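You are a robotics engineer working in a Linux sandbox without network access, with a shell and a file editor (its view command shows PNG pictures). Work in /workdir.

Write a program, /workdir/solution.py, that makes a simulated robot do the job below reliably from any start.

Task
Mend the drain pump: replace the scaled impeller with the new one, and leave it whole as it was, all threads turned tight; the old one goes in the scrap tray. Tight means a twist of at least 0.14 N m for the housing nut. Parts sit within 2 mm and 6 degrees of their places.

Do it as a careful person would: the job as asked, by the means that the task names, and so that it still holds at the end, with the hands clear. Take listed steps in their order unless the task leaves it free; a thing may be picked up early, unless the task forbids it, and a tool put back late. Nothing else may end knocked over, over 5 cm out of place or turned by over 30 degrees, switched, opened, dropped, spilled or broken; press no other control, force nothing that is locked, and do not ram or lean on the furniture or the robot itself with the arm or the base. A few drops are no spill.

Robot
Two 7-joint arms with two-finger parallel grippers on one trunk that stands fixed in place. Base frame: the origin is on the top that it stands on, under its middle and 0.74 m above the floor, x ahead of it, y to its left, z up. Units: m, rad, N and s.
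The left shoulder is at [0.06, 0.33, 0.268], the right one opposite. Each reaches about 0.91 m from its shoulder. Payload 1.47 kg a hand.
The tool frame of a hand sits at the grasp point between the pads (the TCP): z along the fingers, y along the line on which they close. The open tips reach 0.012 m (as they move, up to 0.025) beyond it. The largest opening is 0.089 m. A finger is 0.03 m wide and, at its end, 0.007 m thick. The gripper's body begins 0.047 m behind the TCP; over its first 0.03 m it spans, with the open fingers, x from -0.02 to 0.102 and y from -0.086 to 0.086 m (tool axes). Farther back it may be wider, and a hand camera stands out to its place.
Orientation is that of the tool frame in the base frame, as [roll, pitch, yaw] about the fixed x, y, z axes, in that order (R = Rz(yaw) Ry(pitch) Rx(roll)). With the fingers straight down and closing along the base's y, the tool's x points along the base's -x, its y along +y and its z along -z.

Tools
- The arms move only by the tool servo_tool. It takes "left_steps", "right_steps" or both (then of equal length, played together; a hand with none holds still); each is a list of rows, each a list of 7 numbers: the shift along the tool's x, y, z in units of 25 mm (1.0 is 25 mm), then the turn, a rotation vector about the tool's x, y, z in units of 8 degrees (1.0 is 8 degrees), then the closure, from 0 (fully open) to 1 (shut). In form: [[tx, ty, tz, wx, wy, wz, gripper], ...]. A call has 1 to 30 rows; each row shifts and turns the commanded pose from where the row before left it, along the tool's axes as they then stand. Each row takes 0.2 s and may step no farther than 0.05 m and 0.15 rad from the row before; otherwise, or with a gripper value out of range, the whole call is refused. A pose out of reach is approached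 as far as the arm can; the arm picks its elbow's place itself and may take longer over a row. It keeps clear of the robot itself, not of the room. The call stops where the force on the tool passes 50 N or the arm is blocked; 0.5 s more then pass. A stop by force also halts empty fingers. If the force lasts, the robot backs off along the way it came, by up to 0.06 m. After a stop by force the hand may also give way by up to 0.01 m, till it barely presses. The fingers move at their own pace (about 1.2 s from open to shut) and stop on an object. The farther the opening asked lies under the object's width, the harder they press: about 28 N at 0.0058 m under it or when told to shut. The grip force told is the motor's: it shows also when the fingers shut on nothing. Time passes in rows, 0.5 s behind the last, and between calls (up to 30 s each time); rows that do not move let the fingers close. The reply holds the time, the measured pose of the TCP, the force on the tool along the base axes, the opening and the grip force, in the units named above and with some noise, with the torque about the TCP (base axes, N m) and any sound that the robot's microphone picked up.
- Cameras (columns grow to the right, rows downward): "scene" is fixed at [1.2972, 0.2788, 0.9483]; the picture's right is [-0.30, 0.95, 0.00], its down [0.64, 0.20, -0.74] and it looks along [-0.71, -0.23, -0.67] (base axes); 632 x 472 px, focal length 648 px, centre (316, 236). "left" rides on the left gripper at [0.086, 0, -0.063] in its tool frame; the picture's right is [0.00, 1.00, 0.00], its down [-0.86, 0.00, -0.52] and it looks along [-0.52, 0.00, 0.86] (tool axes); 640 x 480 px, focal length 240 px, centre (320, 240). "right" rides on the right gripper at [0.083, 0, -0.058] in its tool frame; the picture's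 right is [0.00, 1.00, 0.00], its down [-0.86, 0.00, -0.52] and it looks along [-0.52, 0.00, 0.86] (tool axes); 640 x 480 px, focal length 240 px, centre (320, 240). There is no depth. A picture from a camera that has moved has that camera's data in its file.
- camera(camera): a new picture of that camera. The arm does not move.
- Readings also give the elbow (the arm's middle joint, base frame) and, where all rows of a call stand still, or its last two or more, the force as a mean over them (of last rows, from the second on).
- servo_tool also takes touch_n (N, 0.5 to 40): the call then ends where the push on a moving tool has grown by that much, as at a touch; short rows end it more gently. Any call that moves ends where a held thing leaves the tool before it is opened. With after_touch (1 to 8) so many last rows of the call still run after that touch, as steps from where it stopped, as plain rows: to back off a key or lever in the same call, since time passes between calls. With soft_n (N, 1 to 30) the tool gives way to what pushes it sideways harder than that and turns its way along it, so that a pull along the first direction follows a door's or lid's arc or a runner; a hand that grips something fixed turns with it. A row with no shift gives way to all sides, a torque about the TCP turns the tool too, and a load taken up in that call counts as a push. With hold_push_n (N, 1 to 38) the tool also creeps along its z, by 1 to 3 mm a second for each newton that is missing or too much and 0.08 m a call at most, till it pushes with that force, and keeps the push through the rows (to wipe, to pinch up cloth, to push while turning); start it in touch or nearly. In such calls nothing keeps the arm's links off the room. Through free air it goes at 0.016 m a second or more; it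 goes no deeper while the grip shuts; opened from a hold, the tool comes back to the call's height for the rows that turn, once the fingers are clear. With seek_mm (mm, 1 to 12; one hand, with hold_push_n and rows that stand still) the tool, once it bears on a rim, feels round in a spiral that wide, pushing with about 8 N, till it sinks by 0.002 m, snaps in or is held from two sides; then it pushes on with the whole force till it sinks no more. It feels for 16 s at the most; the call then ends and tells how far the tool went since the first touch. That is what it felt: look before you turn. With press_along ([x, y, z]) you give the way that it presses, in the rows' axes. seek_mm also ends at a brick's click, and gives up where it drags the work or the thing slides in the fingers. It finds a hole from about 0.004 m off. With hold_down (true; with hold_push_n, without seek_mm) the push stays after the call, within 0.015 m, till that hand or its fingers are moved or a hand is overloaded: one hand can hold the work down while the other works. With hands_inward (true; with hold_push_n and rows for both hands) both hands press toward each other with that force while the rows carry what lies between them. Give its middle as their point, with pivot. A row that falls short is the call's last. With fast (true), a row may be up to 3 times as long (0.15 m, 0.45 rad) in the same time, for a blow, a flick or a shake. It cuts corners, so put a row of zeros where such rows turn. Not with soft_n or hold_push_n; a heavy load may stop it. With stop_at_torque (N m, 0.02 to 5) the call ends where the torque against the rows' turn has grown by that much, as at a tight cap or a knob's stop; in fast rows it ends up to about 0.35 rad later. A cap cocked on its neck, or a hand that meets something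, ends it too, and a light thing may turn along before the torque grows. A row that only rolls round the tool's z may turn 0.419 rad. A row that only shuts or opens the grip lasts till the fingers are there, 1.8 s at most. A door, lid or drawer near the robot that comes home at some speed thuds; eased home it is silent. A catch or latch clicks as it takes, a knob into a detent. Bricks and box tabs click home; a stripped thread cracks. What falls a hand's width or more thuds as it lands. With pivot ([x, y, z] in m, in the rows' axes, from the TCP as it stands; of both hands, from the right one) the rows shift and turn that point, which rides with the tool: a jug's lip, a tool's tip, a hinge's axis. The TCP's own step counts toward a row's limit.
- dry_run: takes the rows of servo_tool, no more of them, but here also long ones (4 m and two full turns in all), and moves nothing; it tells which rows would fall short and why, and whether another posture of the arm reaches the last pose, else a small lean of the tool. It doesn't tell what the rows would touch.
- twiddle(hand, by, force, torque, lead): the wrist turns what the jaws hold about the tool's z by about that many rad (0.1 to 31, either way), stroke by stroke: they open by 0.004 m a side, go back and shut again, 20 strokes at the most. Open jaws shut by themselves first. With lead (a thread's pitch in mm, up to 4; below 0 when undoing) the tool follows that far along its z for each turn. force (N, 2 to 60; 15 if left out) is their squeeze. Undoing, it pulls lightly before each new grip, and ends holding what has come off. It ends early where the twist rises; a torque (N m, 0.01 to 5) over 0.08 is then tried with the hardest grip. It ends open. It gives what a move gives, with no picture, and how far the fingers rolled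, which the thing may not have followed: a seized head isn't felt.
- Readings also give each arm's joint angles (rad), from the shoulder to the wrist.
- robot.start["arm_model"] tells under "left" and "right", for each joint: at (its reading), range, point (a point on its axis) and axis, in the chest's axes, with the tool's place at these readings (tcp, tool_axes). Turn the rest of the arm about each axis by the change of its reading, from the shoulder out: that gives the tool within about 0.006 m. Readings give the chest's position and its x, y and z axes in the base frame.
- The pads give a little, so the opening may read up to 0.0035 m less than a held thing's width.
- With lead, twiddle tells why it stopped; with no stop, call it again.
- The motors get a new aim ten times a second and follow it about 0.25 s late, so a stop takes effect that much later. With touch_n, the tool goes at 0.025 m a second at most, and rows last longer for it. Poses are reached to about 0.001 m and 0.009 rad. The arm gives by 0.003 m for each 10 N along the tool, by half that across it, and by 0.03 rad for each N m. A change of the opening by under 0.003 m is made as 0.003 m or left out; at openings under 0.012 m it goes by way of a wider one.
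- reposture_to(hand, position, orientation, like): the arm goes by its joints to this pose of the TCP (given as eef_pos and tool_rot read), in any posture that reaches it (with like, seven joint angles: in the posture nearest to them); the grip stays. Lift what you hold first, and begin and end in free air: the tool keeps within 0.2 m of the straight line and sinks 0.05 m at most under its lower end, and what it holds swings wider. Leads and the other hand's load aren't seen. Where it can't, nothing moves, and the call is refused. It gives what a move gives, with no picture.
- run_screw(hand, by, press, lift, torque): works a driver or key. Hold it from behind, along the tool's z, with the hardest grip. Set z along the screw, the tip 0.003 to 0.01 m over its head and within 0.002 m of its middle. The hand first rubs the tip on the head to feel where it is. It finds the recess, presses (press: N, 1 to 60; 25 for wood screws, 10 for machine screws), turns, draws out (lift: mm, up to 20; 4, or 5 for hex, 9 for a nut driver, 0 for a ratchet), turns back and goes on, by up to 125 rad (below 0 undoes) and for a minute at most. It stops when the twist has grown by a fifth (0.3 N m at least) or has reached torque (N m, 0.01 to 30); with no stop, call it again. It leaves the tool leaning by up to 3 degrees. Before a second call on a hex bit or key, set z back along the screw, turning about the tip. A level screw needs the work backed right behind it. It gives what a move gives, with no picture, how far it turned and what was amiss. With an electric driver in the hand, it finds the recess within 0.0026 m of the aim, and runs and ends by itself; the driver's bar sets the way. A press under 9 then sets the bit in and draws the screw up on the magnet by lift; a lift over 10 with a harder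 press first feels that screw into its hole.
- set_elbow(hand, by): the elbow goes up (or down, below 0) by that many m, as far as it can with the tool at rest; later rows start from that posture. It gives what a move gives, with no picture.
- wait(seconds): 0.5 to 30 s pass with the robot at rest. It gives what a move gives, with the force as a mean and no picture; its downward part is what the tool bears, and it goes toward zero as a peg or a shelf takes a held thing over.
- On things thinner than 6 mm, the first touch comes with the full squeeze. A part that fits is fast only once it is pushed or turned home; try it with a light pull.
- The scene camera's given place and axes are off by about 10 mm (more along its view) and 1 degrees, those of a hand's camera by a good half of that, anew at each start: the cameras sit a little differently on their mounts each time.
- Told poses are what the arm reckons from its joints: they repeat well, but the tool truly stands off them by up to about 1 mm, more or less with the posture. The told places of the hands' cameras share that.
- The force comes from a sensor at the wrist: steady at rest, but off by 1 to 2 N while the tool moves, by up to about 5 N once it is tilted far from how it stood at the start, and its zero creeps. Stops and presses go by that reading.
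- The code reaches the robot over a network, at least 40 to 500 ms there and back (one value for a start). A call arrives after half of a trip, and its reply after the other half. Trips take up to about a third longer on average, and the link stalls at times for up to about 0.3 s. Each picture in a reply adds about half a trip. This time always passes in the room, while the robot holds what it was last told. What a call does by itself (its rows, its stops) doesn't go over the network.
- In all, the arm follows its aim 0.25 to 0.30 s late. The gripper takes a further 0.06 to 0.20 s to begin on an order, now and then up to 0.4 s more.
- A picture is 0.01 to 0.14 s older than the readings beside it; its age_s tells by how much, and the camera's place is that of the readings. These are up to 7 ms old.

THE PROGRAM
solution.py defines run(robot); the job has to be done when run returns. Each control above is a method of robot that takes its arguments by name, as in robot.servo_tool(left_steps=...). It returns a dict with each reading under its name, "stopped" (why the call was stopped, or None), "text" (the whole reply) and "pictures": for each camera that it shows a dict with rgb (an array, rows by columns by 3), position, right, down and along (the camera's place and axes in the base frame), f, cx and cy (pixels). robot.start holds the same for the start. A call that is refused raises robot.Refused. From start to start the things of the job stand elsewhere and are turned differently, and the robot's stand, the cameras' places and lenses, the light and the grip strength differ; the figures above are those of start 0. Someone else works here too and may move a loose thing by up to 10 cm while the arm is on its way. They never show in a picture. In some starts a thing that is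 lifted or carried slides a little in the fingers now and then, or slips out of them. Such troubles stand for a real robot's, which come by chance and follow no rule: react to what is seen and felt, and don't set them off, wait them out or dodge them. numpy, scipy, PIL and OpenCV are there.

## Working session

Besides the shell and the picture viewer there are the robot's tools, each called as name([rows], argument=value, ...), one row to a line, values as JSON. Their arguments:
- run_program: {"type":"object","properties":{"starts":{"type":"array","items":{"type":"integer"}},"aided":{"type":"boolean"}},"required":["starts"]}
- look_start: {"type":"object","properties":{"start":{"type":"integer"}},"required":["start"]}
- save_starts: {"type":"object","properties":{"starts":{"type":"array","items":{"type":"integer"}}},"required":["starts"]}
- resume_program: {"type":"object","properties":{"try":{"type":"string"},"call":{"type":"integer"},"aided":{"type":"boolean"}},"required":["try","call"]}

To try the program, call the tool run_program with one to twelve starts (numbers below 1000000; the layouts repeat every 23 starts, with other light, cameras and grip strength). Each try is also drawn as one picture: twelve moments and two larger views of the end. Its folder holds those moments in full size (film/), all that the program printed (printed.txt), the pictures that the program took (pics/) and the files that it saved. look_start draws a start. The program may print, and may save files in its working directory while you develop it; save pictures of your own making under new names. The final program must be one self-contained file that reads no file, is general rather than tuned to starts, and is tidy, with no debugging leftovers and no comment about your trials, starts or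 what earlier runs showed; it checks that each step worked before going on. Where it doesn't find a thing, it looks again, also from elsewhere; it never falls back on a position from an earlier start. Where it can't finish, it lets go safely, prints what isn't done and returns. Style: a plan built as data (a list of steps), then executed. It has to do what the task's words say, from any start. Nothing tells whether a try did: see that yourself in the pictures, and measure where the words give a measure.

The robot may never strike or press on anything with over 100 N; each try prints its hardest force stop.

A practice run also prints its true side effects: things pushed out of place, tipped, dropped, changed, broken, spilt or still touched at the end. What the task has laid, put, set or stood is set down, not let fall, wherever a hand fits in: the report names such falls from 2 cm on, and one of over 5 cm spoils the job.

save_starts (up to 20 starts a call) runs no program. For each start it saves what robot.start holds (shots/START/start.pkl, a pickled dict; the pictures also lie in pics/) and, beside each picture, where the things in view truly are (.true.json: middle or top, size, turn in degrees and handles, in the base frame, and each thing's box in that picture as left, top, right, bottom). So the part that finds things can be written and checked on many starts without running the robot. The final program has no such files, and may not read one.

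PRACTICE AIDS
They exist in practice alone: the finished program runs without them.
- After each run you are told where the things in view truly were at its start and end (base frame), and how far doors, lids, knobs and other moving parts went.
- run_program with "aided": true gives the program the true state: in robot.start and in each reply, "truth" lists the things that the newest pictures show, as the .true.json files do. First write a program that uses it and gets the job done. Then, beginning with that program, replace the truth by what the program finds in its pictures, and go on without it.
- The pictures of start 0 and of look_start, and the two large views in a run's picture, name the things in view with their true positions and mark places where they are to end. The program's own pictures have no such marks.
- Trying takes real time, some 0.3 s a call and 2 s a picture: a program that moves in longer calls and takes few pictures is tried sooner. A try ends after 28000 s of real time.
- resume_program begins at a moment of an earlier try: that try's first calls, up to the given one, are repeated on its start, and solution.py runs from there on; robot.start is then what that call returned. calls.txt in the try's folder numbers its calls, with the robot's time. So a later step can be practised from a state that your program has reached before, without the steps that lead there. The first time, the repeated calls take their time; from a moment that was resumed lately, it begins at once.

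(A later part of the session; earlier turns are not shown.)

```bash
cd /workdir; sed -n 1,340p src/d_job.py
```

```text
# ---------------------------------------------------------------------------- the job

HOVER = 0.055                 # of an empty hand over a part
LOW = 0.02                    # of a held part over the table
OVER_GUIDE = 0.013            # of a held part over the studs or the shaft
UPRIGHT = (0.0,)
ANY_TILT = tuple(np.radians([0, -10, 10, -20, 20]))
CROSS_TILTS = tuple(np.radians([-33, -25, -15, -4, 0, 4, 15, 30, 46, 54, 62, 68]))
SWEEPS = ((-1.5, -0.7, 0.1, 0.75, 1.3), (-1.1, -0.3, 0.45, 1.05, 1.45))
ATTEMPTS = 8


def neck_poses(kind, foot, axis, yaws, tilts):
    """Poses of the tool, with their costs, in which the fingers are round the neck of a part."""
    align = Rotation.from_rotvec(np.arccos(axis[2]) * heading(azimuth(axis) + np.pi / 2)).as_matrix()
    poses = []
    for tilt, yaw in product(tilts, yaws):
        axes, slant = align @ pointing_down(yaw, tilt), abs(np.sin(tilt))
        poses.append((foot + (kind.pinch + FINGER_WIDTH / 2 * slant) * axis - FINGERTIP * axes[:, 2], axes, 4 * slant))
    return poses


def cross_poses(part, yaws):
    """Poses in which the fingers' lower corners are round the topmost drum of a toppled part.

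    Those cost least from which tilting the tool brings the part nearest to upright.
    """
    radius, level = max(((radius, (bottom + top) / 2) for radius, bottom, top in part.drums),
                        key=lambda drum: drum[1] * part.axis[2])
    handle = part.foot + level * part.axis
    depth = min(handle[2] - lowest(part.foot, part.axis, part.drums) - 0.0025, 1.2 * radius)
    poses = []
    for tilt, yaw in product(CROSS_TILTS, yaws):
        axes, inset = pointing_down(yaw, tilt), depth / (np.cos(tilt) + abs(np.sin(tilt)))
        tips = handle + axes @ (np.sign(tilt) * (FINGER_WIDTH / 2 - inset), 0.0, inset)
        righting = righting_tilt(part.axis @ axes)
        lean = np.arccos(np.clip(pointing_down(0.0, righting)[2] @ (part.axis @ axes), -1, 1))
        poses.append((tips - FINGERTIP * axes[:, 2], axes, 6 * lean + 0.5 * (abs(tilt) + abs(righting))))
    return poses


class Job:
    """The steps of the job. Each one starts from the known state, so it can be tried again."""

    def __init__(self, robot):
        self.room, link = Room(), Link(robot)
        self.arms = self.room.arms = [Arm(name, link, self.room) for name in ("left", "right")]
        self.worker = None
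        self.views = []
        self.parts = {}
        self.kept_free = {}

    @property
    def hands(self):
        return self.worker, self.room.other(self.worker)

    def use(self, arm):
        self.room.other(arm).park()
        return arm

    # finding out how things stand

    def sweep(self, bearings):
        """Take pictures of the table with each hand in turn, from high above it."""
        arms = sorted(self.arms, key=lambda arm: arm.side * arm.point[1])
        shoulders = {arm: np.clip(arm.joints[0], -1.6, 1.4) for arm in arms}
        for arm in arms:
            arm.travel([arm.raised(shoulders[arm], -0.7)])
        for arm in arms:
            for bearing in bearings:
                arm.travel([arm.raised(shoulders[arm], bearing)])
                self.views.append(arm.look())
            arm.travel([arm.raised(shoulders[arm], -0.7)])

    def read_views(self):
        """Map the table and what stands on it from the sweeps' pictures; gives the new impeller's foot."""
        table = map_table(self.views)
        if self.room.pump is None:
            middle, bearing, score = spot_pump(self.views, table)
            if score < 1.0:
                raise Trouble("the pump is not in sight")
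            pump = Thing("pump", middle, ((PUMP_RADIUS, 0.0, 0.112),), bearing + np.pi)
        else:
            pump = self.room.pump
        elsewhere = on_table(table) & (distance_map(pump.foot) > 0.09)
        tray, tray_sure = peak(tray_score(self.views) * elsewhere)
        impeller, impeller_sure = peak(impeller_score(self.views) * elsewhere)
        leaflet = spot_leaflet(table, pump.foot)
        if tray_sure < 1.5 or impeller_sure < 0.6 or leaflet is None:
            raise Trouble("the scrap tray, the new impeller or the leaflet is not in sight")
        self.room.table, self.room.pump, self.room.leaflet = table, pump, leaflet
        self.room.tray = Box("scrap tray", tray, size=TRAY_SIZE, hollow=True)
        return impeller

    def survey(self):
        self.sweep(SWEEPS[bool(self.views)])
        self.read_views()

    def look_at(self, point, height, arms, earlier=()):
        """A view of a point from above, from another side than the earlier ones; None where no arm gets there."""
        poses, eyes = [], []
        for rise, yaw, slant in product((0.0, 0.04, 0.08), YAWS, (0.0, 0.055)):
            tool = at_height(point, height + rise) + (slant - 0.045) * heading(yaw)
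            likeness = ramp(min([np.pi] + [abs(wrap(yaw - view.yaw)) for view in earlier]), 2.0, 0.0)
            poses.append((tool, pointing_down(yaw), 30 * (rise + slant) + 5 * likeness))
            eyes.append(tool + 0.085 * heading(yaw) + 0.06 * UP)
        seen = self.room.in_sight(point, np.array(eyes), self.room.things(closely=True))
        poses = [(tool, axes, cost + 8 * (not clear)) for (tool, axes, cost), clear in zip(poses, seen)]
        for arm in arms:
            postures = arm.postures(poses, arm.opening, self.room.things(), backs=(), least=0.015)
            with suppress(NoWay):
                if postures:
                    self.use(arm).travel(postures)
                    return arm.look()
        return None

    def calibrate_on_pump(self, arm):
        pump, views = self.room.pump, []
        for height in (0.2, 0.165, 0.165, 0.19, 0.17, 0.18):
            view = self.look_at(pump.foot + 0.12 * UP, height, [arm], views)
            views += [view] if view else []
            fit = len(views) >= 4 and calibrate(views, pump.foot, pump.yaw, 0.02)
            if fit:
                arm.mount[:], pump.foot, pump.yaw = fit
                arm.calibrated = True
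                return
        raise Trouble(f"the {arm.name} hand has no good view of the nuts")

    def measure(self):
        """Choose the working arm, set both cameras right and list the parts."""
        pump = self.room.pump
        grips = nut_seats(pump.foot, pump.yaw) + (NUT.pinch + FINGERTIP) * UP

        def fitness(arm):
            turning_room = min(arm.turning_room(grip)[1] for grip in grips)
            shoulder_room = float(self.room.clearance(arm.pivots[1], []))
            return min(turning_room, 1.2) + 4 * min(shoulder_room, 0.16) - abs(apart(arm.base.foot, pump.foot) - 0.4)

        self.worker = max(self.arms, key=fitness)
        for arm in self.hands[::-1]:
            if not arm.calibrated:
                self.calibrate_on_pump(arm)
        self.list_parts(self.read_views())
        self.find_tray()

    def list_parts(self, new_impeller):
        pump = self.room.pump

        def add(name, kind, colour, locator, place, yaw=0.0):
            home = at_height(place, kind.seat)
            self.parts[name] = Part(name, home, kind.drums, yaw, UP, colour, kind, locator, home, yaw)
            return self.parts[name]

        for name, seat in zip(NUTS, nut_seats(pump.foot, pump.yaw)):
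            add(name, NUT, View.golden, locate_nut, seat)
        add("scaled impeller", IMPELLER, View.mottled, locate_scaled, pump.foot)
        new = add("new impeller", IMPELLER, View.plain, locate_impeller, pump.foot, pump.yaw + np.pi / 6)
        new.foot, new.place = new_impeller, "table"
        housing = add("housing", HOUSING, View.plain, locate_housing, pump.foot, pump.yaw)
        housing.grip_yaws = [yaw for yaw in np.radians([0, 120, -120])
                             if self.grips(self.worker, housing, yaws=[housing.yaw + yaw])]
        self.room.parts, self.room.pump_body = list(self.parts.values()), pump_body(pump.foot, pump.yaw)
        for part, takers in ((housing, [self.worker]), (new, self.arms)):
            for spot in islice(self.free_spots(part, takers), 1):
                self.kept_free[part.kind] = Thing("spot", spot, ((max(part.radius, 0.04), 0.0, 0.0),))

    def lookouts(self, point):
        """Points to look at: the given one from two sides, and then ever farther ones all over the table."""
        spots = GRID[::36, ::36][self.room.table[::36, ::36] > 0]
        return [at_height(point, 0.0)] * 2 + list(spots[np.argsort(distance_map(point, spots))])

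    def find_tray(self):
        tray, views = self.room.tray, []
        for point in self.lookouts(tray.foot):
            view = self.look_at(point + 0.03 * UP, 0.2, self.hands, views[-1:])
            found = view and locate_tray(view, Area(point, 0.15))
            views += [view] if view else []
            if found:
                tray.foot, tray.yaw = found
                return
        raise DeadEnd("the scrap tray cannot be found")

    def locate(self, view, part, reach, yaw=None):
        """Measure exactly where an upright part stands. True if it is within reach of where it was."""
        twins = [each.foot for each in self.room.things([part]) if each.colour is part.colour]
        found = part.locator(view, Area(part.foot, reach, twins, yaw))
        if found:
            part.foot, part.yaw = found
        return bool(found)

    def sighting(self, views, part, near):
        return Sighting(views, part, near, self.room.things([part], closely=True) + [arm.base for arm in self.arms])

    def spot(self, views, part, area):
        """The likeliest place for a part's middle on the table or on the pump, or None."""
        table, pump = on_table(self.room.table > 1.5).astype(np.float32), self.room.pump.foot

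        def bearing(points):
            cells = np.moveaxis(points[..., :2] - GRID[0, 0, :2], -1, 0) / CELL
            low = ndimage.map_coordinates(table, cells, order=0) * (points[..., 2] < 0.03)
            open_air = self.room.clearance(points, [arm.base for arm in self.arms]) > 0
            return np.maximum(low, distance_map(pump, points) < 0.06 + part.radius) * open_air

        others = self.room.things([part], closely=True) + [arm.base for arm in self.arms]
        middle, score = spot_part(views, part, others, area, bearing)
        return middle if score > 0.3 else None

    def inspect(self, part, guess):
        """Look at a place from three sides. True if the part is there; its pose is then noted."""
        views = []
        for _ in range(3):
            view = self.look_at(guess, 0.11 + guess[2], self.hands, views)
            views += [view] if view else []
            guess = self.spot(views, part, Area(at_height(guess, 0.0), 0.05)) if views else None
            if guess is None:
                return False
        sighting = self.sighting(views, part, guess)
        foot, axis = sighting.pose()
        if sighting.match(foot, axis) < 0.6:
            return False
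        part.foot, part.axis, part.place = foot, axis, "fallen"
        floor = self.room.floor_under(part.middle)
        if lowest(foot, axis, part.drums) < floor + 0.006:
            self.settle(part, floor, views[-1])
        return True

    def settle(self, part, floor, view):
        """Bring the pose of a part that touches the floor under it in line with how it can lie there."""
        middle, rest = part.middle, min(np.radians(part.kind.rests), key=lambda rest: abs(rest - part.lean))
        clear = self.room.clearance(middle, self.room.things([part], closely=True)) > part.radius + 0.006
        if abs(rest - part.lean) < 0.27 and (rest > 1 or (clear and rest == 0)):
            part.axis = leaning(azimuth(part.axis), rest)
        part.foot = middle - part.kind.height / 2 * part.axis
        part.foot[2] += floor - lowest(part.foot, part.axis, part.drums)
        if part.lean == 0 and floor == 0 and self.locate(view, part, 0.006):
            part.place = "table"

    def search(self, part):
        """Find a part that is not where it should be, wherever it lies and however."""
        part.place, views, points = "lost", [], self.lookouts(part.foot)
        for count in (8, len(points)):
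            checked = []
            for point in points[:count]:
                view = self.look_at(point + 0.01 * UP, 0.2, self.hands, views[-1:])
                guess = self.spot([view], part, Area(point, 0.25, checked)) if view else None
                views += [view] if view else []
                if guess is not None:
                    if self.inspect(part, guess):
                        return
                    checked.append(guess)
        raise DeadEnd(f"the {part.name} cannot be found")

    # picking up and setting down

    def grips(self, arm, part, foot=None, yaws=None, tilts=UPRIGHT):
        """The postures, best first, in which an arm's fingers are round an upright part's neck."""
        foot = part.foot if foot is None else foot
        yaws = part.yaw + np.array(part.grip_yaws) if yaws is None else yaws
        things = self.room.things(but=[part, self.room.pump if foot[2] > 0.03 else None])
        return arm.postures(neck_poses(part.kind, foot, UP, yaws, tilts), part.kind.opening, things)

    def grasp(self, arm, part, grip, widths):
        """From before a part, go in round it and shut the jaws on it."""
        touched = arm.move(grip.point, touch_n=6)
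        if touched and np.linalg.norm(grip.point - arm.point) > 0.003:
            raise Trouble(f"the fingers met something on their way to the {part.name}")
        arm.play(arm.jaws(0.0))
        if not widths[0] - 0.003 < arm.width < widths[1] + 0.003:
            raise Trouble(f"the {part.name} is not between the fingers")

    def note_hold(self, arm, part):
        """Note how a gripped part sits in the jaws, which centre it between them."""
        middle, axis = (part.middle - arm.point) @ arm.axes * (1, 0, 1), part.axis @ arm.axes
        arm.hold = Hold(part, middle - part.kind.height / 2 * axis, axis, part.yaw - yaw_of(arm.axes),
                        arm.width, exact=part.place != "fallen")
        part.place = "hand"
        self.room.fit_pump()

    def lift(self, arm, part):
        """Take the gripped part off what bears it."""
        place, foot = part.place, part.foot[2]
        self.note_hold(arm, part)
        if arm.back(part.kind.guide + OVER_GUIDE - foot if place == "pump" else LOW if place == "table" else 0.035, touch_n=20):
            part.place = place if place == "pump" else "lost"
            arm.release()
            raise Trouble(f"the {part.name} is stuck")

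    def pick(self, arm, part, grips):
        """Pick an upright part off the pump or, after a last look, off the table."""
        self.use(arm).play(arm.jaws(part.kind.opening))
        grip, place = arm.travel(grips, HOVER), part.place
        if place == "table":
            part.place = "lost"
            if not self.locate(arm.look(), part, 0.015, part.yaw):
                raise Trouble(f"the {part.name} is not where it was")
            grip.point = neck_poses(part.kind, part.foot, UP, [yaw_of(grip.axes)], [tilt_of(grip.axes)])[0][0]
            arm.move(grip.backed(HOVER))
        self.grasp(arm, part, grip, [part.kind.neck] * 2)
        part.place = place
        self.lift(arm, part)

    def rescue_grips(self, part):
        """An arm, an opening and postures for taking up a part as it has fallen; None if there are none."""
        kind, along = part.kind, azimuth(part.axis) + np.array([0.0, np.pi])
        if part.lean < 0.8 or kind is HOUSING:
            ways = [(kind.opening, neck_poses(kind, part.foot, part.axis, YAWS, ANY_TILT))]
        else:
            ways = [(2 * kind.radius + 0.012, cross_poses(part, YAWS if part.lean > 2.9 else along)),
                    (2 * kind.height - 0.012, cross_poses(part, along + np.pi / 2))]
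        things = self.room.things([part], closely=True)
        for least, (opening, poses), arm in product((0.002, -0.003), ways, self.hands):
            grips = arm.postures(poses, opening, things, (0.025, HOVER), least)
            if grips:
                return arm, opening, grips
        return None

    def rescue(self, part):
        """Take up a fallen part and set it on a free spot, as near to upright as one grip allows."""
        way = self.rescue_grips(part)
        if way is None:
            neighbours = [each for each in self.room.parts if each.place == "table"
                          and apart(each.foot, part.foot) < each.radius + part.radius + 0.05]
            if not neighbours:
                raise Trouble(f"the {part.name} cannot be reached where it lies")
            self.take(self.worker, min(neighbours, key=lambda each: apart(each.foot, part.foot)))
            self.lay_down(self.worker)
            return
        arm, opening, grips = way
        self.use(arm).play(arm.jaws(opening))
        self.grasp(arm, part, arm.travel(grips, HOVER), (0.013, opening - 0.006))
        self.lift(arm, part)
        self.lay_down(arm, self.worker)

    def recover(self, part):
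        """Get a part that has gone astray to stand on the table again."""
        for _ in range(5):
            if part.place in ("lost", "fallen"):
                self.search(part)
            if part.place != "fallen":
                return
```

```bash
cd /workdir; sed -n 340,660p src/d_job.py
```

```text
                return
            self.rescue(part)
        raise Trouble(f"the {part.name} does not stand up")

    def take(self, arm, part):
        """Get a part upright into an arm's jaws, by way of a free spot where it cannot be had so."""
        for holder in self.arms:
            hold = holder.hold
            if hold and not (holder is arm and hold.part is part and hold.exact and abs(hold.axis[0]) < 0.05):
                self.lay_down(holder, arm)
        self.recover(part)
        if part.place != "hand" and not self.grips(arm, part):
            options = [(each, self.grips(each, part, tilts=ANY_TILT)) for each in (arm, self.room.other(arm))]
            options = [(each, grips) for each, grips in options if grips]
            if options:
                helper, grips = min(options, key=lambda option: round(abs(tilt_of(option[1][0].axes)), 2))
                self.pick(helper, part, grips)
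                self.lay_down(helper, arm)
            elif part.place == "table":
                part.place = "fallen"
                self.rescue(part)
                self.recover(part)
        if part.place != "hand":
            grips = self.grips(arm, part)
            if not grips:
                raise Trouble(f"the {part.name} is out of reach")
            self.pick(arm, part, grips)

    def free_spots(self, part, takers):
        """Bare spots, the open ones near a part's home first, where all the takers have room to grip it."""
        outline = on_table(self.room.table > 1.5)
        inland, space = (ndimage.distance_transform_edt(mask) * CELL
                         for mask in (outline, (self.room.table > 1.5) | ~outline))
        for thing in self.room.things():
            space = np.minimum(space, distance_map(thing.foot) - thing.radius)
        needed = max(part.drums[0][0] + 0.008, 0.033)
        cost = distance_map(part.home) + 0.1 * ramp(space, needed + 0.012, needed) + 0.3 * ramp(GRID[..., 0], 0.1, -0.05)
        cost += 0.15 * ramp(inland, 0.18, 0.05) + 0.2 * ramp(inland, 0.06, 0.04)
        for kind, kept in self.kept_free.items():
            cost += 2.0 * (kind is not part.kind) * (distance_map(kept.foot) < kept.radius + needed)
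        free = (space > needed) & (inland > 0.04) & (np.indices(space.shape) % 3 == 0).all(0)
        headroom = self.room.clearance(GRID[free] + 0.15 * UP, [arm.base for arm in self.arms])
        for spot in GRID[free][np.argsort(cost[free] + 0.3 * ramp(headroom, 0.2, 0.06))]:
            if all(0.2 < apart(spot, arm.base.foot) < 0.66 and abs(arm.bearing(spot)) < 2.0 for arm in takers):
                choices = ({round(yaw_of(grip.axes), 2) for grip in self.grips(arm, part, spot, YAWS[::2])}
                           for arm in takers)
                if all(len(yaws) >= 5 for yaws in choices):
                    yield spot

    def placings(self, arm, spot, yaws, tilt=None):
        """The postures, best first, in which the held part comes to rest on a spot, as upright as can be."""
        hold, poses = arm.hold, []
        for yaw in yaws:
            axes = pointing_down(yaw, righting_tilt(hold.axis) if tilt is None else tilt)
            foot, axis = axes @ hold.foot, axes @ hold.axis
            bottom = min(lowest(foot, axis, hold.part.drums), FINGERTIP * axes[2, 2] - FINGER_WIDTH / 2 * abs(axes[2, 0]))
            poses.append((spot - at_height(foot, bottom), axes, 0.0))
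        things = self.room.things(but=[self.room.pump]) if spot[2] > 0.03 else self.room.things() + self.room.pump_body
        return arm.postures(poses, hold.width + 0.012, things)

    def lay_down(self, arm, *takers):
        """Set what an arm holds on a free spot, from where it and the takers can pick it up."""
        part = arm.hold.part
        for tilt, spot in product((None, 0.0), islice(self.free_spots(part, {arm, *takers}), 12)):
            goals = self.placings(arm, spot, YAWS, tilt)
            if goals:
                break
        else:
            raise Trouble(f"there is no free spot for the {part.name}")
        if self.lower(arm, self.carry(arm, goals, LOW)) > 0.011:
            self.room.strays.append(Thing("something", spot, ((0.03, 0.0, 0.03),)))
            raise Trouble(f"something is in the way under the {part.name}")
        self.let_go(arm, "table", 0.0)

    def carry(self, arm, goals, back):
        """Bring the held part to some way before one of the postures; gives that posture's point."""
        return (goals[0] if self.use(arm).skim(goals[0], back) else arm.travel(goals, back)).point

    def lower(self, arm, point, gently=0.012, beyond=0.007):
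        """Come down until the held part touches something; gives how far above the point that was."""
        rows = arm.line(point + gently * UP, pace=0.005)
        rows += [arm.row(shift=-0.0012 * UP @ arm.aim[1])] * round((gently + beyond) / 0.0012)
        arm.play(rows + arm.still(), touch_n=3.5)
        return arm.point[2] - point[2]

    def let_go(self, arm, place, level):
        """Open the jaws and back off; look whether the part has stayed as it was set."""
        hold, part = arm.hold, arm.hold.part
        part.foot, part.axis = at_height(arm.point + arm.axes @ hold.foot, level), UP
        part.yaw, part.place = yaw_of(arm.axes) + hold.yaw, place if hold.exact else "fallen"
        self.room.fit_pump()
        arm.release()
        arm.back(HOVER)
        if hold.exact and self.sighting([arm.look()], part, part.middle).match(part.foot, UP) < 0.4:
            part.place = "lost"
            raise Trouble(f"the {part.name} has not stayed where it was set")

    def insert(self, part, goals, depth, slack):
        """Lower the held part onto its stud, studs or shaft, feeling round for them if it bears on a tip."""
        arm = self.worker
        point = self.carry(arm, goals, depth + OVER_GUIDE)
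        self.lower(arm, point, depth + 0.005, 0.005)
        for turn in (0.0, 0.03, -0.06) if part.kind is HOUSING else (0.0,):
            if arm.point[2] > point[2] + slack:
                if turn:
                    arm.play(arm.roll(turn) + arm.still())
                arm.play(arm.still(), hold_push_n=8, seek_mm=4)
        if not -0.004 < arm.point[2] - point[2] < slack:
            arm.move(at_height(arm.point, max(point[2] + depth, arm.point[2]) + OVER_GUIDE))
            self.lay_down(arm)
            raise Trouble(f"the {part.name} did not go on")

    # the steps

    def lay_aside(self, part):
        if part.place != "table":
            self.take(self.worker, part)
            self.lay_down(self.worker)

    def tray_spot(self, arm, part):
        """A spot on the tray's floor where an arm can lay a part, and the tool's tilt for it; or None."""
        middle = at_height(self.room.tray.foot, TRAY_FLOOR)
        outward = unit((middle - arm.base.foot) * (1, 1, 0))
        for tilt, shift in product(ANY_TILT, (0.0, 0.01, -0.01)):
            if self.grips(arm, part, middle + shift * outward, YAWS, [tilt]):
                return middle + shift * outward, tilt
        return None

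    def scrap(self, part):
        tray = self.room.tray
        arm = next((arm for arm in self.hands if self.tray_spot(arm, part)), None)
        if arm is None:
            raise Trouble("the scrap tray is out of reach")
        self.take(arm, part)
        spot, tilt = self.tray_spot(arm, part) or (at_height(tray.foot, TRAY_FLOOR), 0.0)
        point = self.carry(arm, self.placings(arm, spot, YAWS, tilt), 0.08)
        found = locate_tray(arm.look(), Area(tray.foot, 0.12))
        if not found or apart(found[0], tray.foot) > 0.012:
            self.lay_down(arm)
            self.find_tray()
            raise Trouble("the scrap tray is not where it was")
        if self.lower(arm, point) > 0.011:
            raise Trouble(f"something is in the way under the {part.name}")
        self.let_go(arm, "tray", TRAY_FLOOR)

    def seat(self, part):
        """Lower the new impeller onto its shaft, or the housing onto its studs."""
        arm = self.worker
        self.take(arm, part)
        turns = np.arange(6) * np.pi / 3 if part.kind is IMPELLER else np.zeros(1)
        goals = self.placings(arm, part.home, part.home_yaw + turns - arm.hold.yaw)
        if not goals:
            self.lay_down(arm)
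            raise Trouble(f"the {part.name} cannot be seated as it is held")
        self.insert(part, goals, part.kind.guide - part.kind.seat, 0.002)
        self.let_go(arm, "pump", part.kind.seat)
        self.kept_free.pop(part.kind, None)

    def turning_place(self, nut):
        posture, span = self.worker.turning_room(nut.home + (NUT.pinch + FINGERTIP) * UP)
        if posture is None:
            raise Trouble(f"there is no room to turn the {nut.name}")
        return posture, span

    def regrip(self, nut, posture, roll):
        """With open jaws round a nut on its stud, roll to so far from a posture; then shut them."""
        arm = self.worker
        yaw = yaw_of(posture.axes)
        rows = arm.jaws(NUT.opening) + arm.line(posture.point, pointing_down(yaw_of(arm.aim[1])))
        arm.play(rows + arm.roll(roll - wrap(yaw_of(arm.aim[1]) - yaw)) + [arm.row()])
        rest = arm.twist
        arm.play(arm.jaws(0.0))
        if abs(arm.width - NUT.neck) > 0.0035:
            raise Trouble(f"the {nut.name} is not between the fingers")
        return rest

    def reach_nut(self, nut, posture):
        arm = self.use(self.worker)
        arm.play(arm.jaws(NUT.opening))
        arm.travel([posture], 0.035)
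        if arm.move(posture.point, touch_n=6):
            raise Trouble(f"the fingers met something on their way down to the {nut.name}")

    def stroke(self, nut, angle, pace=ROLL_ROW, **guards):
        """Turn the gripped nut, leading it along its thread. True where a guard ended the turn."""
        arm = self.worker
        wrist, yaw = arm.joints[6], yaw_of(arm.axes)
        lead = [arm.row(shift=(0, 0, -angle * PITCH / (2 * np.pi)))]
        stopped = arm.play(lead + arm.roll(angle, pace) + arm.still(), **guards)
        roughly = arm.side * (wrist - arm.joints[6])
        nut.turned += roughly + wrap(yaw_of(arm.axes) - yaw - roughly)
        return stopped

    def unscrew(self, nut):
        if nut.place != "pump":
            return
        arm = self.worker
        posture, span = self.turning_place(nut)
        self.reach_nut(nut, posture)
        for _ in range(int(1.6 * THREAD_TURN / (2 * span)) + 1):
            self.regrip(nut, posture, -span)
            self.stroke(nut, 2 * span)
            if nut.turned > THREAD_TURN - 2 and not arm.shift(0.005 * UP, pace=0.0008, touch_n=4):
                nut.foot = nut.home + (THREAD_LENGTH + 0.005) * UP
                self.lift(arm, nut)
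                return
        raise Trouble(f"the {nut.name} does not come off")

    def start_nut(self, nut, posture, span):
        """Set a nut on its stud, down to where the thread begins, and turn it in."""
        arm = self.worker
        self.take(arm, nut)
        start = nut.home + THREAD_LENGTH * UP
        goal = replace(posture, point=start - posture.axes @ arm.hold.foot)
        self.insert(nut, [goal], NUT.guide - start[2], 0.003)
        arm.hold, nut.place, nut.foot, nut.turned = None, "pump", nut.home, THREAD_TURN
        self.stroke(nut, -span)

    def tighten(self, nut, posture):
        """Turn a nut on in small steps until it is tight; gives the greatest twist that it took."""
        rest, twist = self.regrip(nut, posture, 0.4), 0.0
        for step in range(16):
            self.stroke(nut, -0.05)
            twist = max(twist, self.worker.twist - rest)
            if twist > TIGHT + 0.03 or (step > 5 and twist < 0.04):
                break
        return twist

    def screw_on(self, nut):
        posture, span = self.turning_place(nut)
        if nut.place == "pump":
            self.reach_nut(nut, posture)
        else:
            self.start_nut(nut, posture, span)
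        wanted = TIGHT + 0.03
        for _ in range(int(1.6 * THREAD_TURN / (2 * span)) + 5):
            self.regrip(nut, posture, span)
            if nut.turned > 5:
                stopped = self.stroke(nut, -min(2 * span, nut.turned - 3), stop_at_torque=0.12)
            else:
                stopped = self.stroke(nut, -2 * span, 0.1, stop_at_torque=0.08)
            if stopped:
                twist = self.tighten(nut, posture)
                if twist > wanted:
                    self.worker.release()
                    self.worker.shift(0.04 * UP)
                    return
                if twist > TIGHT:
                    wanted = max(wanted - 0.01, TIGHT + 0.01)
        raise Trouble(f"the {nut.name} does not come tight")

    def withdraw(self):
        for arm in self.arms:
            arm.park()

    # when a step goes wrong

    def back_off(self):
        """Raise a hand that is down among the things, opening it first unless it carries a part."""
        for arm in self.arms:
            if arm.point[2] < 0.2:
                if not arm.hold:
                    arm.release()
                arm.back(0.03 if arm.hold else HOVER, touch_n=15)

    def attempt(self, step, *arguments):
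        """Run a step, again after trouble. True once it has worked."""
        for arm in self.arms:
            arm.tried.clear()
        for tries in range(ATTEMPTS):
            try:
                if tries:
                    self.back_off()
                step(self, *arguments)
                return True
            except Trouble as trouble:
                print(f"  {trouble}")
            except DeadEnd as end:
                print(f"  {end}")
                break
        return False

    def give_up(self):
        self.back_off()
        for arm in self.arms:
            if arm.hold:
                self.lay_down(arm)
        self.withdraw()


NUTS = ("first nut", "second nut", "third nut")
PLAN = [
    ("survey the table", Job.survey),
    ("measure the pump", Job.measure),
    *[step for nut in NUTS for step in ((f"unscrew the {nut}", Job.unscrew, nut),
                                        (f"lay the {nut} aside", Job.lay_aside, nut))],
    ("lift the housing off and lay it aside", Job.lay_aside, "housing"),
    ("put the scaled impeller in the scrap tray", Job.scrap, "scaled impeller"),
    ("set the new impeller on the shaft", Job.seat, "new impeller"),
    ("set the housing on the studs", Job.seat, "housing"),
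    *[(f"screw the {nut} on tight", Job.screw_on, nut) for nut in NUTS],
    ("take the hands away", Job.withdraw),
]


def run(robot):
    job = Job(robot)
    for done, (title, step, *names) in enumerate(PLAN):
        print(title)
        if not job.attempt(step, *(job.parts[name] for name in names)):
            job.attempt(Job.give_up)
            print("Not done: " + "; ".join(title for title, *_ in PLAN[done:]))
            return
    print("The pump is mended.")
```

```bash
cd /workdir; cat harness.py; cat probes.py; cat scratch/ed.py; cat scratch/lg.sh; cat scratch/mockall.sh; ls runs | tail -30; ls scratch; df -h . | tail -1
```

```text
"""development harness: records calls, compares locators with the truth, replays a recording"""
import sys,os,pickle,time,traceback,builtins,importlib.util
import numpy as np
np.set_printoptions(precision=4,suppress=True,linewidth=250)
def load(path):
    out=[]
    with open(path,'rb') as f:
        while True:
            try: out.append(pickle.load(f))
            except EOFError: return out
class Done(Exception): pass
class Rec:
    class Refused(Exception): pass
    def __init__(s,robot,replay=None,upto=0,out='.'):
        s.robot=robot; s.old=replay; s.upto=upto; s.n=0; s.k=0; s.job=None
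        s.start=replay[0] if replay else robot.start; s.last=s.start; s.truth=s.start.get('truth'); s.title=''
        s.f=open(out+'/log.pkl','wb') if robot else None; s.txt=open(out+'/log.txt','w',buffering=1)
        s.dump(s.start); s.meddle=None
    def dump(s,x):
        if s.f: pickle.dump(x,s.f); s.f.flush()
    def note(s,*a): s.txt.write(' '.join(map(str,a))+'\n')
    def __getattr__(s,tool):
        def call(**kw):
            s.k+=1
            if s.old and s.n<s.upto:
                if s.k>=len(s.old): raise Done()
                t,k,o=s.old[s.k]
                if t!=tool: s.note('REPLAY MISMATCH',s.k,t,tool); raise Done('mismatch at %d: %s vs %s'%(s.n,t,tool))
            elif s.robot is None: raise Done()
            else:
                try: o=s.meddle(tool,kw) if s.meddle else getattr(s.robot,tool)(**kw)
                except s.robot.Refused as e: o=str(e)
            s.dump((tool,kw,o))
            if isinstance(o,str): s.note('REFUSED',tool,{k:np.round(v,3).tolist() for k,v in kw.items() if k in('position','like')},o); raise s.Refused(o)
            s.n+=1
            if 'left_eef_pos' in o: s.last=o
            if o.get('truth') is not None: s.truth=o['truth']
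            s.line(tool,kw,o); return o
        return call
    def line(s,tool,kw,o):
        if tool=='camera': s.note(s.n,'camera',kw['camera']); return
        h=kw.get('hand') or ('left' if 'left_steps' in kw else 'right'); rows=kw.get(h+'_steps')
        g={k:v for k,v in kw.items() if k in('touch_n','stop_at_torque','hold_push_n','seek_mm')}
        if 'seek_mm' in kw: s.note('  SEEK',[l for l in o['text'].split('\n') if not l.startswith(('left_','right_','chest','time'))])
        d=''
        if rows: r=np.array(rows); d=f"{len(rows)}r dz{r[:,2].sum()*25:.1f} roll{np.radians(r[:,5].sum()*8):.2f} g{r[-1,6]:.2f}"
        elif 'like' in kw: d='like'+str(np.round(kw['like'],2).tolist())
        ex={k:v for k,v in o.items() if not k.startswith(('left','right','chest','stop')) and k not in('text','truth','pictures','time_s','stopped')}
        s.note(s.n,f"t{o['time_s']:.0f}",h[0],tool[:5],d,g or '','p',o[h+'_eef_pos'],'q',np.round(o[h+'_joint angles'],2).tolist(),'F',o[h+'_contact_force'],'Tz',o[h+'_torque'][2],'w',o[h+'_gripper_width'],o[h+'_finger_force'],(o['stopped'] or '').split('; the comm')[0].replace('stopped in ','!').replace(f' ({h} hand)','')[:70],ex or '',s.held(h))
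    def true(s,name,near):
        key={'housing':'pump housing'}.get(name,'housing nut' if 'nut' in name else name); c=[]
        for t in s.truth or []:
            if t['name']==key and 'centre' in t:
                yaw=np.radians(t['yaw']); p=np.array(t['centre'],float)
                if key=='pump housing': yaw-=np.pi/2; p[:2]-=0.006*np.array([np.cos(yaw),np.sin(yaw)])
                p[2]-={'pump housing':.025,'housing nut':.0145}.get(key,.013)
                c.append((p,yaw,t['tilt']))
        return min(c,key=lambda x:np.linalg.norm(x[0]-near)) if c else None
    def held(s,h):
        if not s.job: return ''
        a=s.job.arms[h=='right']
        if not a.hold: return ''
        from scipy.spatial.transform import Rotation
        p=np.array(s.last[h+'_eef_pos']); R=Rotation.from_euler('xyz',s.last[h+'_tool_rot']).as_matrix()
        t=s.true(a.hold.part.name,p)
        if t is None: return ''
        h=a.hold.part.kind.height/2; return f"HELD {np.round((R.T@(t[0]+[0,0,h]-p)-a.hold.foot-h*a.hold.axis)*1e3,1).tolist()} tilt {t[2]}"
def drive(robot,assist=False,replay=None,upto=0,out='.',hook=None):
    spec=importlib.util.spec_from_file_location('main','/workdir/main.py'); M=importlib.util.module_from_spec(spec); sys.modules['main']=M; spec.loader.exec_module(M)
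    if robot: open(out+'/main_used.py','w').write(open('/workdir/main.py').read())
    r=Rec(robot,load(replay) if replay else None,upto,out)
    init=M.Job.__init__
    def i2(self,rb): init(self,rb); r.job=self
    M.Job.__init__=i2
    def pr(*a):
        t=' '.join(map(str,a)); r.note('##',t)
        if t.startswith(' ') or t[0].isupper(): builtins.print(f"[{r.n} t{r.last['time_s']:.0f} {r.title}]",t)
        else: r.title=t
    M.print=pr
    loc=M.Job.locate
    def l2(self,view,part,reach,yaw=None):
        foot=part.foot.copy(); ok=loc(self,view,part,reach,yaw); f=(part.foot,part.yaw) if ok else None; t=r.true(part.name,foot)
        if t is None: r.note('  LOC',part.name,reach,f); return ok
        per={'housing':2*np.pi,'new impeller':np.pi/3}.get(part.name)
        inside=M.apart(t[0],foot)<reach
        e=None if f is None else (np.round((f[0]-t[0])*1e3,1).tolist(),round(float(np.degrees(M.wrap(f[1]-t[1],per))),1) if per else '')
        bad=(f is None and inside) or (f is not None and (M.apart(f[0],t[0])>(0.005 if 'scaled' in part.name else 0.002) or (part.name=='housing' and abs(e[1])>1.5)))
        r.note('  LOC',part.name,part.place,reach,'err',e,'off',np.round((t[0]-foot)*1e3,1).tolist(),'tilt',t[2],'MISS' if bad else '')
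        return ok
    M.Job.locate=l2
    mt=M.Sighting.match
    def m2(self,*a): v=mt(self,*a); r.note('  MATCH %.2f'%v,self.kind.radius,self.near); return v
    M.Sighting.match=m2
    ins=M.Job.inspect
    def n2(self,part,guess):
        ok=ins(self,part,guess); t=r.true(part.name,guess); mid=t and t[0]+part.kind.height/2*M.UP
        if ok: M.print('  ~found',part.name,part.place,'lean %.0f'%np.degrees(part.lean),'true',t and t[2],'at',((part.middle-self.room.pump.foot)*1e3).round().astype(int).tolist(),'err',t and ((part.middle-mid)*1e3).round(1).tolist())
        else: M.print('  ~not at',guess.round(3),'true',t and (mid,t[2]))
        return ok
    M.Job.inspect=n2
    sk=M.Arm.skim
    def s2(self,*a): v=sk(self,*a); r.note('  SKIM',v); return v
    M.Arm.skim=s2
    cal=M.calibrate
    def c2(*a):
        f=cal(*a); t=r.true('housing',a[1]); r.note('  CAL',f,t); return f
    M.calibrate=c2
    if hook: hook(M,r)
    t0=time.process_time()
    try: M.run(r)
    except Done as e: builtins.print('replay ended',e)
    except Exception: builtins.print(traceback.format_exc()[-1500:]); r.note(traceback.format_exc())
    builtins.print('end t',r.last['time_s'],'calls',r.n,'cpu',round(time.process_time()-t0))
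    return M,r

import numpy as np
def slips(chance=0.4,most=6,only=''):
  def hook(M,r):
    rng=np.random.default_rng(); st=dict(hold=None,at=None,n=0,way=0.0)
    def meddle(tool,kw):
        call=getattr(r.robot,tool)
        if tool=='camera' or not r.job: return call(**kw)
        h=kw.get('hand') or ('left' if 'left_steps' in kw else 'right'); arm=r.job.arms[h=='right']
        if not arm.hold or 'hold_push_n' in kw: return call(**kw)
        if arm.hold is not st['hold']:
            go=rng.random()<chance*(1 if arm.hold.exact else 0.3) and st['n']<most and only in arm.hold.part.name
            st.update(hold=arm.hold,way=0.0,at=rng.uniform(0.02,0.24) if go else None)
        if st['at'] is None or kw.get('touch_n')==3.5: return call(**kw)
        p0=arm.point
        if tool=='servo_tool':
            rows=kw[h+'_steps']; way=st['way']+np.cumsum(np.linalg.norm(np.array(rows)[:,:3],axis=1))*0.025; st['way']=way[-1]
            if way[-1]<st['at']: return call(**kw)
            kw={**kw,h+'_steps':rows[:int(np.argmax(way>=st['at']))+1]}; o=call(**kw)
        else:
            o=call(**kw); st['way']+=np.linalg.norm(np.array(o[h+'_eef_pos'])-p0)
            if st['way']<st['at']: return o
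        st['n']+=1; st['at']=None
        r.robot.servo_tool(**{h+'_steps':[[0]*6+[float(1-(arm.hold.width+0.006)/M.WIDEST)]]+[[0]*6+[float(1-(arm.hold.width+0.006)/M.WIDEST)]]*2})
        o=dict(r.robot.servo_tool(**{h+'_steps':[[0]*6+[float(1-(arm.hold.width+0.006)/M.WIDEST)]]})); o['stopped']='the held thing left the tool'; r.n+=2
        arm.opening=arm.hold.width+0.006
        M.print('  ~DROP',arm.hold.part.name,((np.array(o[h+'_eef_pos'])+arm.axes@arm.hold.foot-r.job.room.pump.foot)*1e3).round().astype(int).tolist())
        return o
    r.meddle=meddle
  return hook
def edit(path,*pairs):
    path='/workdir/'+path; s=open(path).read()
    for p in pairs:
        if len(p)==2:
            assert p[0] in s,p[0]; s=s.replace(*p)
        else:
            i=s.index(p[0]); j=s.index(p[1],i); s=s[:i]+p[2]+s[j:]
    open(path,'w').write(s)
#!/bin/sh
# lg.sh run from to
sed -E "s/\{.(left|right) joints allow[^}]*\}//; s/\{'touch_n': ([0-9.]+)\}/T\1/; s/\{'stop_at_torque': ([0-9.]+)\}/Q\1/; s/, /,/g; s/stopped because //" runs/$1/log.txt | awk -v a=$2 -v b=$3 '{ if ($1 ~ /^[0-9]+$/) n=$1; if (n>=a && n<=b) print }' | cut -c1-${4:-230}
cd /workdir
(timeout 560 python3 scratch/mock.py 0 1 2 3 4 5 6 7 8 9 10 11 > scratch/m1.txt 2>&1 & timeout 560 python3 scratch/mock.py 12 13 14 15 16 17 18 19 20 21 22 > scratch/m2.txt 2>&1; wait); cat scratch/m1.txt scratch/m2.txt | grep -v '^    \|\^^' | uniq -c | cut -c6-${1:-330}
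018_start20
018_start21
018_start22
020_start0
020_start16
020_start3
020_start8
021_start16
022_start1
022_start10
022_start13
022_start15
022_start16
022_start22
022_start3
022_start4
023_start0
023_start12
023_start14
023_start16
023_start17
023_start18
023_start20
023_start6
024_start115
024_start116
024_start118
024_start119
024_start123
024_start131
__pycache__
ab.py
aim.py
ba0.py
ba1.py
c.png
c2.png
crop.py
data.py
dbg.py
dims.py
ed.py
fit0.py
fit1.py
grid.py
k1.py
k2.py
kin.py
l0.png
l1.png
l1.py
l2.png
l3.png
leaf.py
lg.sh
loct.py
locv.py
m0.png
m1.png
m1.txt
m2.png
m2.txt
m3.png
m8.png
mock.py
mockall.sh
mont.py
ov.py
pics.py
ref.py
sv.py
sv2.py
t1.py
t2.py
t3.py
t4.py
tm.py
tq.py
v1.py
v2.py
v3.py
x0.npy
/dev/vda        252G  2.4G   79G   3% /
```

```bash
cd /workdir; ls runs/024_start131 runs/024_start119; cat runs/024_start131/printed.txt | cut -c1-200; sh scratch/lg.sh 024_start131 105 130 260
```

```text
runs/024_start119:
calls.txt
film.png
log.txt
main_used.py
printed.txt
solution.py

runs/024_start131:
calls.txt
film.png
log.txt
main_used.py
printed.txt
solution.py
[86 t177 lay the first nut aside]   ~DROP first nut [-13, 99, 54]
[87 t183 lay the first nut aside]   the first nut slipped out of the fingers
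[97 t203 lay the first nut aside]   ~found first nut table lean 0 true 0 at [-12, 98, 14] err [0.2, -1.4, -0.5]
[126 t262 lay the first nut aside]   the first nut is not between the fingers
[136 t280 lay the first nut aside]   ~found first nut fallen lean 79 true 78 at [63, 160, 10] err [-0.2, -1.0, -0.1]
[159 t329 lay the first nut aside]   ~found first nut table lean 0 true 0 at [50, 261, 15] err [0.2, -0.4, -0.5]
[203 t432 lay the second nut aside]   ~DROP second nut [33, 45, 93]
[204 t436 lay the second nut aside]   the second nut slipped out of the fingers
[214 t451 lay the second nut aside]   ~found second nut fallen lean 79 true 90 at [24, 123, 10] err [-0.6, 0.4, -1.1]
[236 t493 lay the second nut aside]   ~found second nut fallen lean 79 true 78 at [132, 41, 10] err [0.6, -0.8, -0.1]
[257 t532 lay the second nut aside]   ~found second nut fallen lean 79 true 78 at [147, 28, 10] err [0.2, 0.6, -0.1]
[266 t546 lay the second nut aside]   ~DROP second nut [175, 87, 138]
[267 t552 lay the second nut aside]   the second nut slipped out of the fingers
[277 t573 lay the second nut aside]   ~found second nut fallen lean 180 true None at [143, -9, 14] err None
[285 t594 lay the second nut aside]   the second nut slipped out of the fingers
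[296 t614 lay the second nut aside]   ~found second nut fallen lean 79 true 78 at [95, -37, 10] err [-0.7, -1.1, -0.1]
[319 t662 lay the second nut aside]   ~found second nut table lean 0 true 0 at [146, 45, 14] err [-0.2, -1.3, -0.5]
[377 t791 lift the housing off and lay it aside]   ~DROP housing [14, 26, 98]
[378 t795 lift the housing off and lay it aside]   the housing slipped out of the fingers
[388 t812 lift the housing off and lay it aside]   ~found housing fallen lean 52 true 53 at [37, 72, 65] err [0.0, 1.7, 2.1]
[407 t848 lift the housing off and lay it aside]   ~found housing table lean 0 true 0 at [85, 154, 25] err [-0.5, -1.1, 0.0]
[629 t1334 take the hands away] The pump is mended.
end t 1333.8 calls 629 cpu 57
105 camera right
  LOC first nut lost 0.015 err ([1.0,-0.7,-0.5],'') off [-0.2,1.4,0.5] tilt 0 
106 t221 r servo 2r dz-0.1 roll0.00 g0.63  p [0.1579,-0.0331,0.1023] q [1.24,-0.19,0.04,2.62,-0.06,0.89,-0.25] F [0.2,-0.2,0.3] Tz 0.01 w 0.0333 0.0   
107 t224 r servo 3r dz55.0 roll0.00 g0.63 T6 p [0.1581,-0.0432,0.0477] q [1.23,-0.06,0.04,2.69,-0.08,0.69,-0.24] F [0.2,-0.2,0.4] Tz 0.01 w 0.0333 0.1   
108 t226 r servo 1r dz0.0 roll0.00 g1.00  p [0.1581,-0.0431,0.0477] q [1.23,-0.06,0.04,2.69,-0.08,0.68,-0.23] F [0.3,-0.4,0.6] Tz 0.02 w 0.0217 28.3   
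109 t227 r servo 2r dz-20.0 roll0.00 g1.00 T20 p [0.1583,-0.0393,0.0679] q [1.23,-0.12,0.05,2.67,-0.07,0.76,-0.24] F [-0.1,-0.3,-0.5] Tz 0.02 w 0.0217 28.5   HELD [-0.2,-0.4,-0.3] tilt 1
110 t233 r servo 20r dz-42.4 roll0.00 g1.00  p [0.2212,0.1216,0.0824] q [1.19,0.35,0.06,2.01,-0.1,0.96,-0.26] F [-0.2,-0.3,0.0] Tz 0.02 w 0.0217 28.1   HELD [0.0,-0.3,0.2] tilt 1
111 t234 r servo 2r dz14.3 roll-0.00 g1.00  p [0.2207,0.1215,0.0685] q [1.19,0.37,0.06,2.02,-0.1,0.92,-0.25] F [0.1,-0.3,0.0] Tz 0.02 w 0.0217 28.1   HELD [0.1,-0.8,0.3] tilt 1
  SKIM True
112 t238 r servo 20r dz27.1 roll0.00 g1.00 T3.5 p [0.2209,0.1184,0.0479] q [1.22,0.4,0.03,2.04,-0.09,0.87,-0.26] F [-0.2,-0.2,0.8] Tz 0.02 w 0.0217 28.2 !row 16: the force on the tool changed by as much as was asked  HELD [0.1,0.0,-0.3] tilt 1
113 t239 r servo 1r dz0.0 roll0.00 g0.62  p [0.2209,0.1184,0.0478] q [1.22,0.4,0.03,2.04,-0.09,0.87,-0.26] F [0.0,-0.2,0.5] Tz 0.01 w 0.0336 0.1   
114 t241 r servo 3r dz-55.0 roll0.00 g0.62  p [0.22,0.1283,0.1018] q [1.22,0.33,0.04,1.97,-0.08,1.01,-0.26] F [0.0,-0.3,0.3] Tz 0.01 w 0.0336 0.1   
115 camera right
  MATCH 0.77 0.011 [0.221  0.1149 0.0145]
116 t244 r repos like[1.46,0.14,-0.94,1.76,-0.08,1.2,-0.18]  p [0.5228,-0.0732,0.3052] q [1.39,0.13,-0.86,1.75,-0.09,1.2,-0.17] F [0.0,-0.3,0.4] Tz 0.0 w 0.0336 0.0   
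117 t245 r repos like[1.71,-0.06,-1.92,1.54,-0.07,1.38,-0.09]  p [0.5656,-0.4637,0.4134] q [1.6,-0.08,-1.8,1.54,-0.09,1.38,-0.08] F [0.3,0.0,0.3] Tz 0.0 w 0.0336 0.1   
118 t247 r repos like[1.95,-0.25,-2.9,1.33,-0.06,1.57,0.0]  p [0.3538,-0.7836,0.3698] q [1.83,-0.26,-2.75,1.33,-0.09,1.57,0.02] F [-0.2,-0.4,0.3] Tz 0.0 w 0.0336 0.1   
119 t249 l servo 1r dz0.0 roll0.00 g0.63  p [0.3542,0.7833,0.3698] q [1.82,-0.26,-2.73,1.33,-0.1,1.57,0.03] F [0.4,-0.2,0.1] Tz -0.01 w 0.0333 0.1   
120 t252 l repos like[1.52,-0.34,-1.82,1.85,-0.07,1.29,0.07]  p [0.5121,0.4861,0.2472] q [1.5,-0.36,-1.79,1.86,-0.09,1.29,0.09] F [0.6,-0.3,0.1] Tz -0.02 w 0.0333 0.0   
121 t254 l repos like[1.22,-0.42,-0.91,2.38,-0.03,1.01,0.11]  p [0.4159,0.1821,0.2091] q [1.2,-0.41,-0.88,2.39,-0.03,1.01,0.1] F [0.0,-1.0,0.4] Tz -0.02 w 0.0333 0.0   
122 t256 l repos like[0.93,-0.5,-0.0,2.91,-0.0,0.73,0.14]  p [0.2214,0.1149,0.1006] q [0.91,-0.5,0.02,2.91,0.01,0.73,0.14] F [0.5,-0.1,0.0] Tz -0.01 w 0.0333 0.1   
123 camera left
  LOC first nut lost 0.015 err ([-0.6,-0.6,-0.5],'') off [0.0,0.1,0.5] tilt 0 
124 t257 l servo 2r dz0.0 roll0.00 g0.63  p [0.2209,0.1144,0.1006] q [0.91,-0.5,0.02,2.91,0.01,0.73,0.14] F [0.2,0.0,0.2] Tz 0.0 w 0.0333 0.0   
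125 t260 l servo 3r dz55.0 roll0.00 g0.63 T6 p [0.2208,0.1143,0.0456] q [0.91,-0.28,0.03,2.96,0.02,0.46,0.14] F [0.1,-0.1,-0.1] Tz 0.01 w 0.0333 0.2   
126 t262 l servo 1r dz0.0 roll0.00 g1.00  p [0.2208,0.1144,0.0456] q [0.91,-0.28,0.03,2.96,0.02,0.46,0.14] F [0.2,-0.2,-0.2] Tz 0.0 w 0.0 20.8   
##   the first nut is not between the fingers
127 t263 l servo 1r dz0.0 roll0.00 g0.86  p [0.2208,0.1144,0.0456] q [0.91,-0.28,0.03,2.96,0.02,0.46,0.14] F [0.1,0.0,0.0] Tz 0.0 w 0.012 0.0   
128 t266 l servo 3r dz-55.0 roll0.00 g0.86 T15 p [0.2206,0.1147,0.1005] q [0.9,-0.5,0.03,2.91,0.02,0.73,0.13] F [0.3,0.1,0.1] Tz -0.01 w 0.012 0.0   
129 t268 l repos like[0.96,-0.92,0.0,2.83,-0.0,1.23,0.17]  p [0.1883,0.1458,0.2007] q [0.93,-0.92,0.03,2.83,0.02,1.23,0.16] F [0.6,-0.3,0.1] Tz 0.0 w 0.012 0.0   
130 camera left
```

```bash
cd /workdir; cat runs/024_start119/printed.txt | cut -c1-200; sh scratch/lg.sh 024_start119 349 358 260
```

```text
[126 t306 lay the second nut aside]   ~DROP second nut [91, -62, 57]
[127 t313 lay the second nut aside]   the second nut slipped out of the fingers
[139 t340 lay the second nut aside]   ~found second nut table lean 0 true 0 at [91, -61, 14] err [0.6, 0.2, -0.5]
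[247 t574 lift the housing off and lay it aside]   ~DROP housing [0, 0, 92]
[248 t578 lift the housing off and lay it aside]   the housing slipped out of the fingers
[260 t601 lift the housing off and lay it aside]   ~found housing fallen lean 0 true 0 at [1, 0, 88] err [0.9, 0.8, 3.0]
[278 t639 lift the housing off and lay it aside]   ~found housing table lean 0 true 0 at [126, 129, 25] err [0.6, 0.2, 0.0]
[299 t679 put the scaled impeller in the scrap tray]   ~DROP scaled impeller [60, 256, 99]
[300 t684 put the scaled impeller in the scrap tray]   the scaled impeller slipped out of the fingers
[310 t701 put the scaled impeller in the scrap tray]   ~found scaled impeller fallen lean 0 true 0 at [61, 251, 17] err [0.9, 1.0, 0.0]
[329 t748 put the scaled impeller in the scrap tray]   ~found scaled impeller table lean 0 true 0 at [139, -3, 13] err [1.0, -0.0, 0.0]
[340 t764 put the scaled impeller in the scrap tray]   ~DROP scaled impeller [61, 255, 84]
[341 t769 put the scaled impeller in the scrap tray]   the scaled impeller slipped out of the fingers
[351 t789 put the scaled impeller in the scrap tray]   ~found scaled impeller fallen lean 136 true 136 at [86, 287, 19] err [1.1, 0.7, 0.6]
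[355 t798 put the scaled impeller in the scrap tray]   the fingers met something on their way to the scaled impeller
[366 t817 put the scaled impeller in the scrap tray]   ~found scaled impeller fallen lean 136 true 136 at [82, 287, 19] err [1.3, 0.6, 0.6]
[370 t827 put the scaled impeller in the scrap tray]   the fingers met something on their way to the scaled impeller
[382 t847 put the scaled impeller in the scrap tray]   ~found scaled impeller fallen lean 136 true 136 at [78, 289, 19] err [0.4, 0.6, 0.6]
[391 t868 put the scaled impeller in the scrap tray]   the fingers met something on their way to the scaled impeller
[407 t901 put the scaled impeller in the scrap tray]   ~found scaled impeller fallen lean 136 true 136 at [77, 289, 19] err [0.3, 0.5, 0.6]
[411 t910 put the scaled impeller in the scrap tray]   the fingers met something on their way to the scaled impeller
[422 t929 put the scaled impeller in the scrap tray]   ~found scaled impeller fallen lean 136 true 136 at [73, 288, 19] err [0.8, 0.7, 0.6]
[426 t942 put the scaled impeller in the scrap tray]   the fingers met something on their way to the scaled impeller
[440 t966 put the scaled impeller in the scrap tray]   ~found scaled impeller fallen lean 136 true 136 at [69, 287, 19] err [1.5, 0.7, 0.6]
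[449 t989 put the scaled impeller in the scrap tray]   the fingers met something on their way to the scaled impeller
[454 t1002 put the scaled impeller in the scrap tray] Not done: put the scaled impeller in the scrap tray; set the new impeller on the shaft; set the housing on the studs; screw the first nut on tight
end t 1001.6 calls 454 cpu 43
349 camera left
350 t789 l repos like[1.56,-0.67,-0.5,2.89,-0.39,0.9,-2.78]  p [0.1749,0.0974,0.1216] q [1.55,-0.67,-0.48,2.9,-0.38,0.89,-2.79] F [0.0,0.5,-0.5] Tz -0.03 w 0.0328 0.0   
351 camera left
  MATCH 0.87 0.024 [0.1524 0.1359 0.012 ]
##   ~found scaled impeller fallen lean 136 true 136 at [86,287,19] err [1.1,0.7,0.6]
352 t792 l servo 1r dz0.0 roll0.00 g0.32  p [0.1748,0.0974,0.1223] q [1.55,-0.67,-0.48,2.89,-0.38,0.89,-2.79] F [0.3,0.4,-0.4] Tz -0.02 w 0.0599 0.1   
353 t794 l repos like[0.78,-0.41,-0.58,2.91,0.49,1.1,-2.48]  p [0.1852,0.1687,0.1] q [0.77,-0.41,-0.57,2.92,0.49,1.1,-2.48] F [0.7,2.2,-1.7] Tz 0.08 w 0.0599 0.1   
354 t795 l servo 2r dz18.9 roll0.00 g0.32  p [0.186,0.1688,0.0729] q [0.83,-0.28,-0.6,2.92,0.58,1.03,-2.6] F [0.6,2.0,-1.3] Tz 0.09 w 0.0599 0.1   
355 t798 l servo 3r dz55.0 roll0.00 g0.32 T6 p [0.165,0.1496,0.0458] q [0.94,-0.17,-0.57,2.95,0.79,0.92,-2.71] F [1.0,2.6,-1.6] Tz 0.1 w 0.0599 0.1 !row 2: the force on the tool changed by as much as was asked  
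##   the fingers met something on their way to the scaled impeller
356 t799 l servo 1r dz0.0 roll0.00 g0.19  p [0.1646,0.1504,0.0458] q [0.94,-0.18,-0.57,2.96,0.79,0.92,-2.71] F [0.8,2.3,-1.7] Tz 0.09 w 0.072 0.1   
357 t802 l servo 3r dz-55.0 roll0.00 g0.19 T15 p [0.1947,0.1764,0.0839] q [0.78,-0.3,-0.61,2.89,0.52,1.08,-2.57] F [0.7,2.5,-1.6] Tz 0.12 w 0.072 0.1   
358 t804 l servo 2r dz-11.0 roll0.00 g0.19  p [0.1943,0.1767,0.0991] q [0.75,-0.38,-0.59,2.89,0.48,1.12,-2.51] F [1.0,2.1,-1.7] Tz 0.07 w 0.072 0.1   
```

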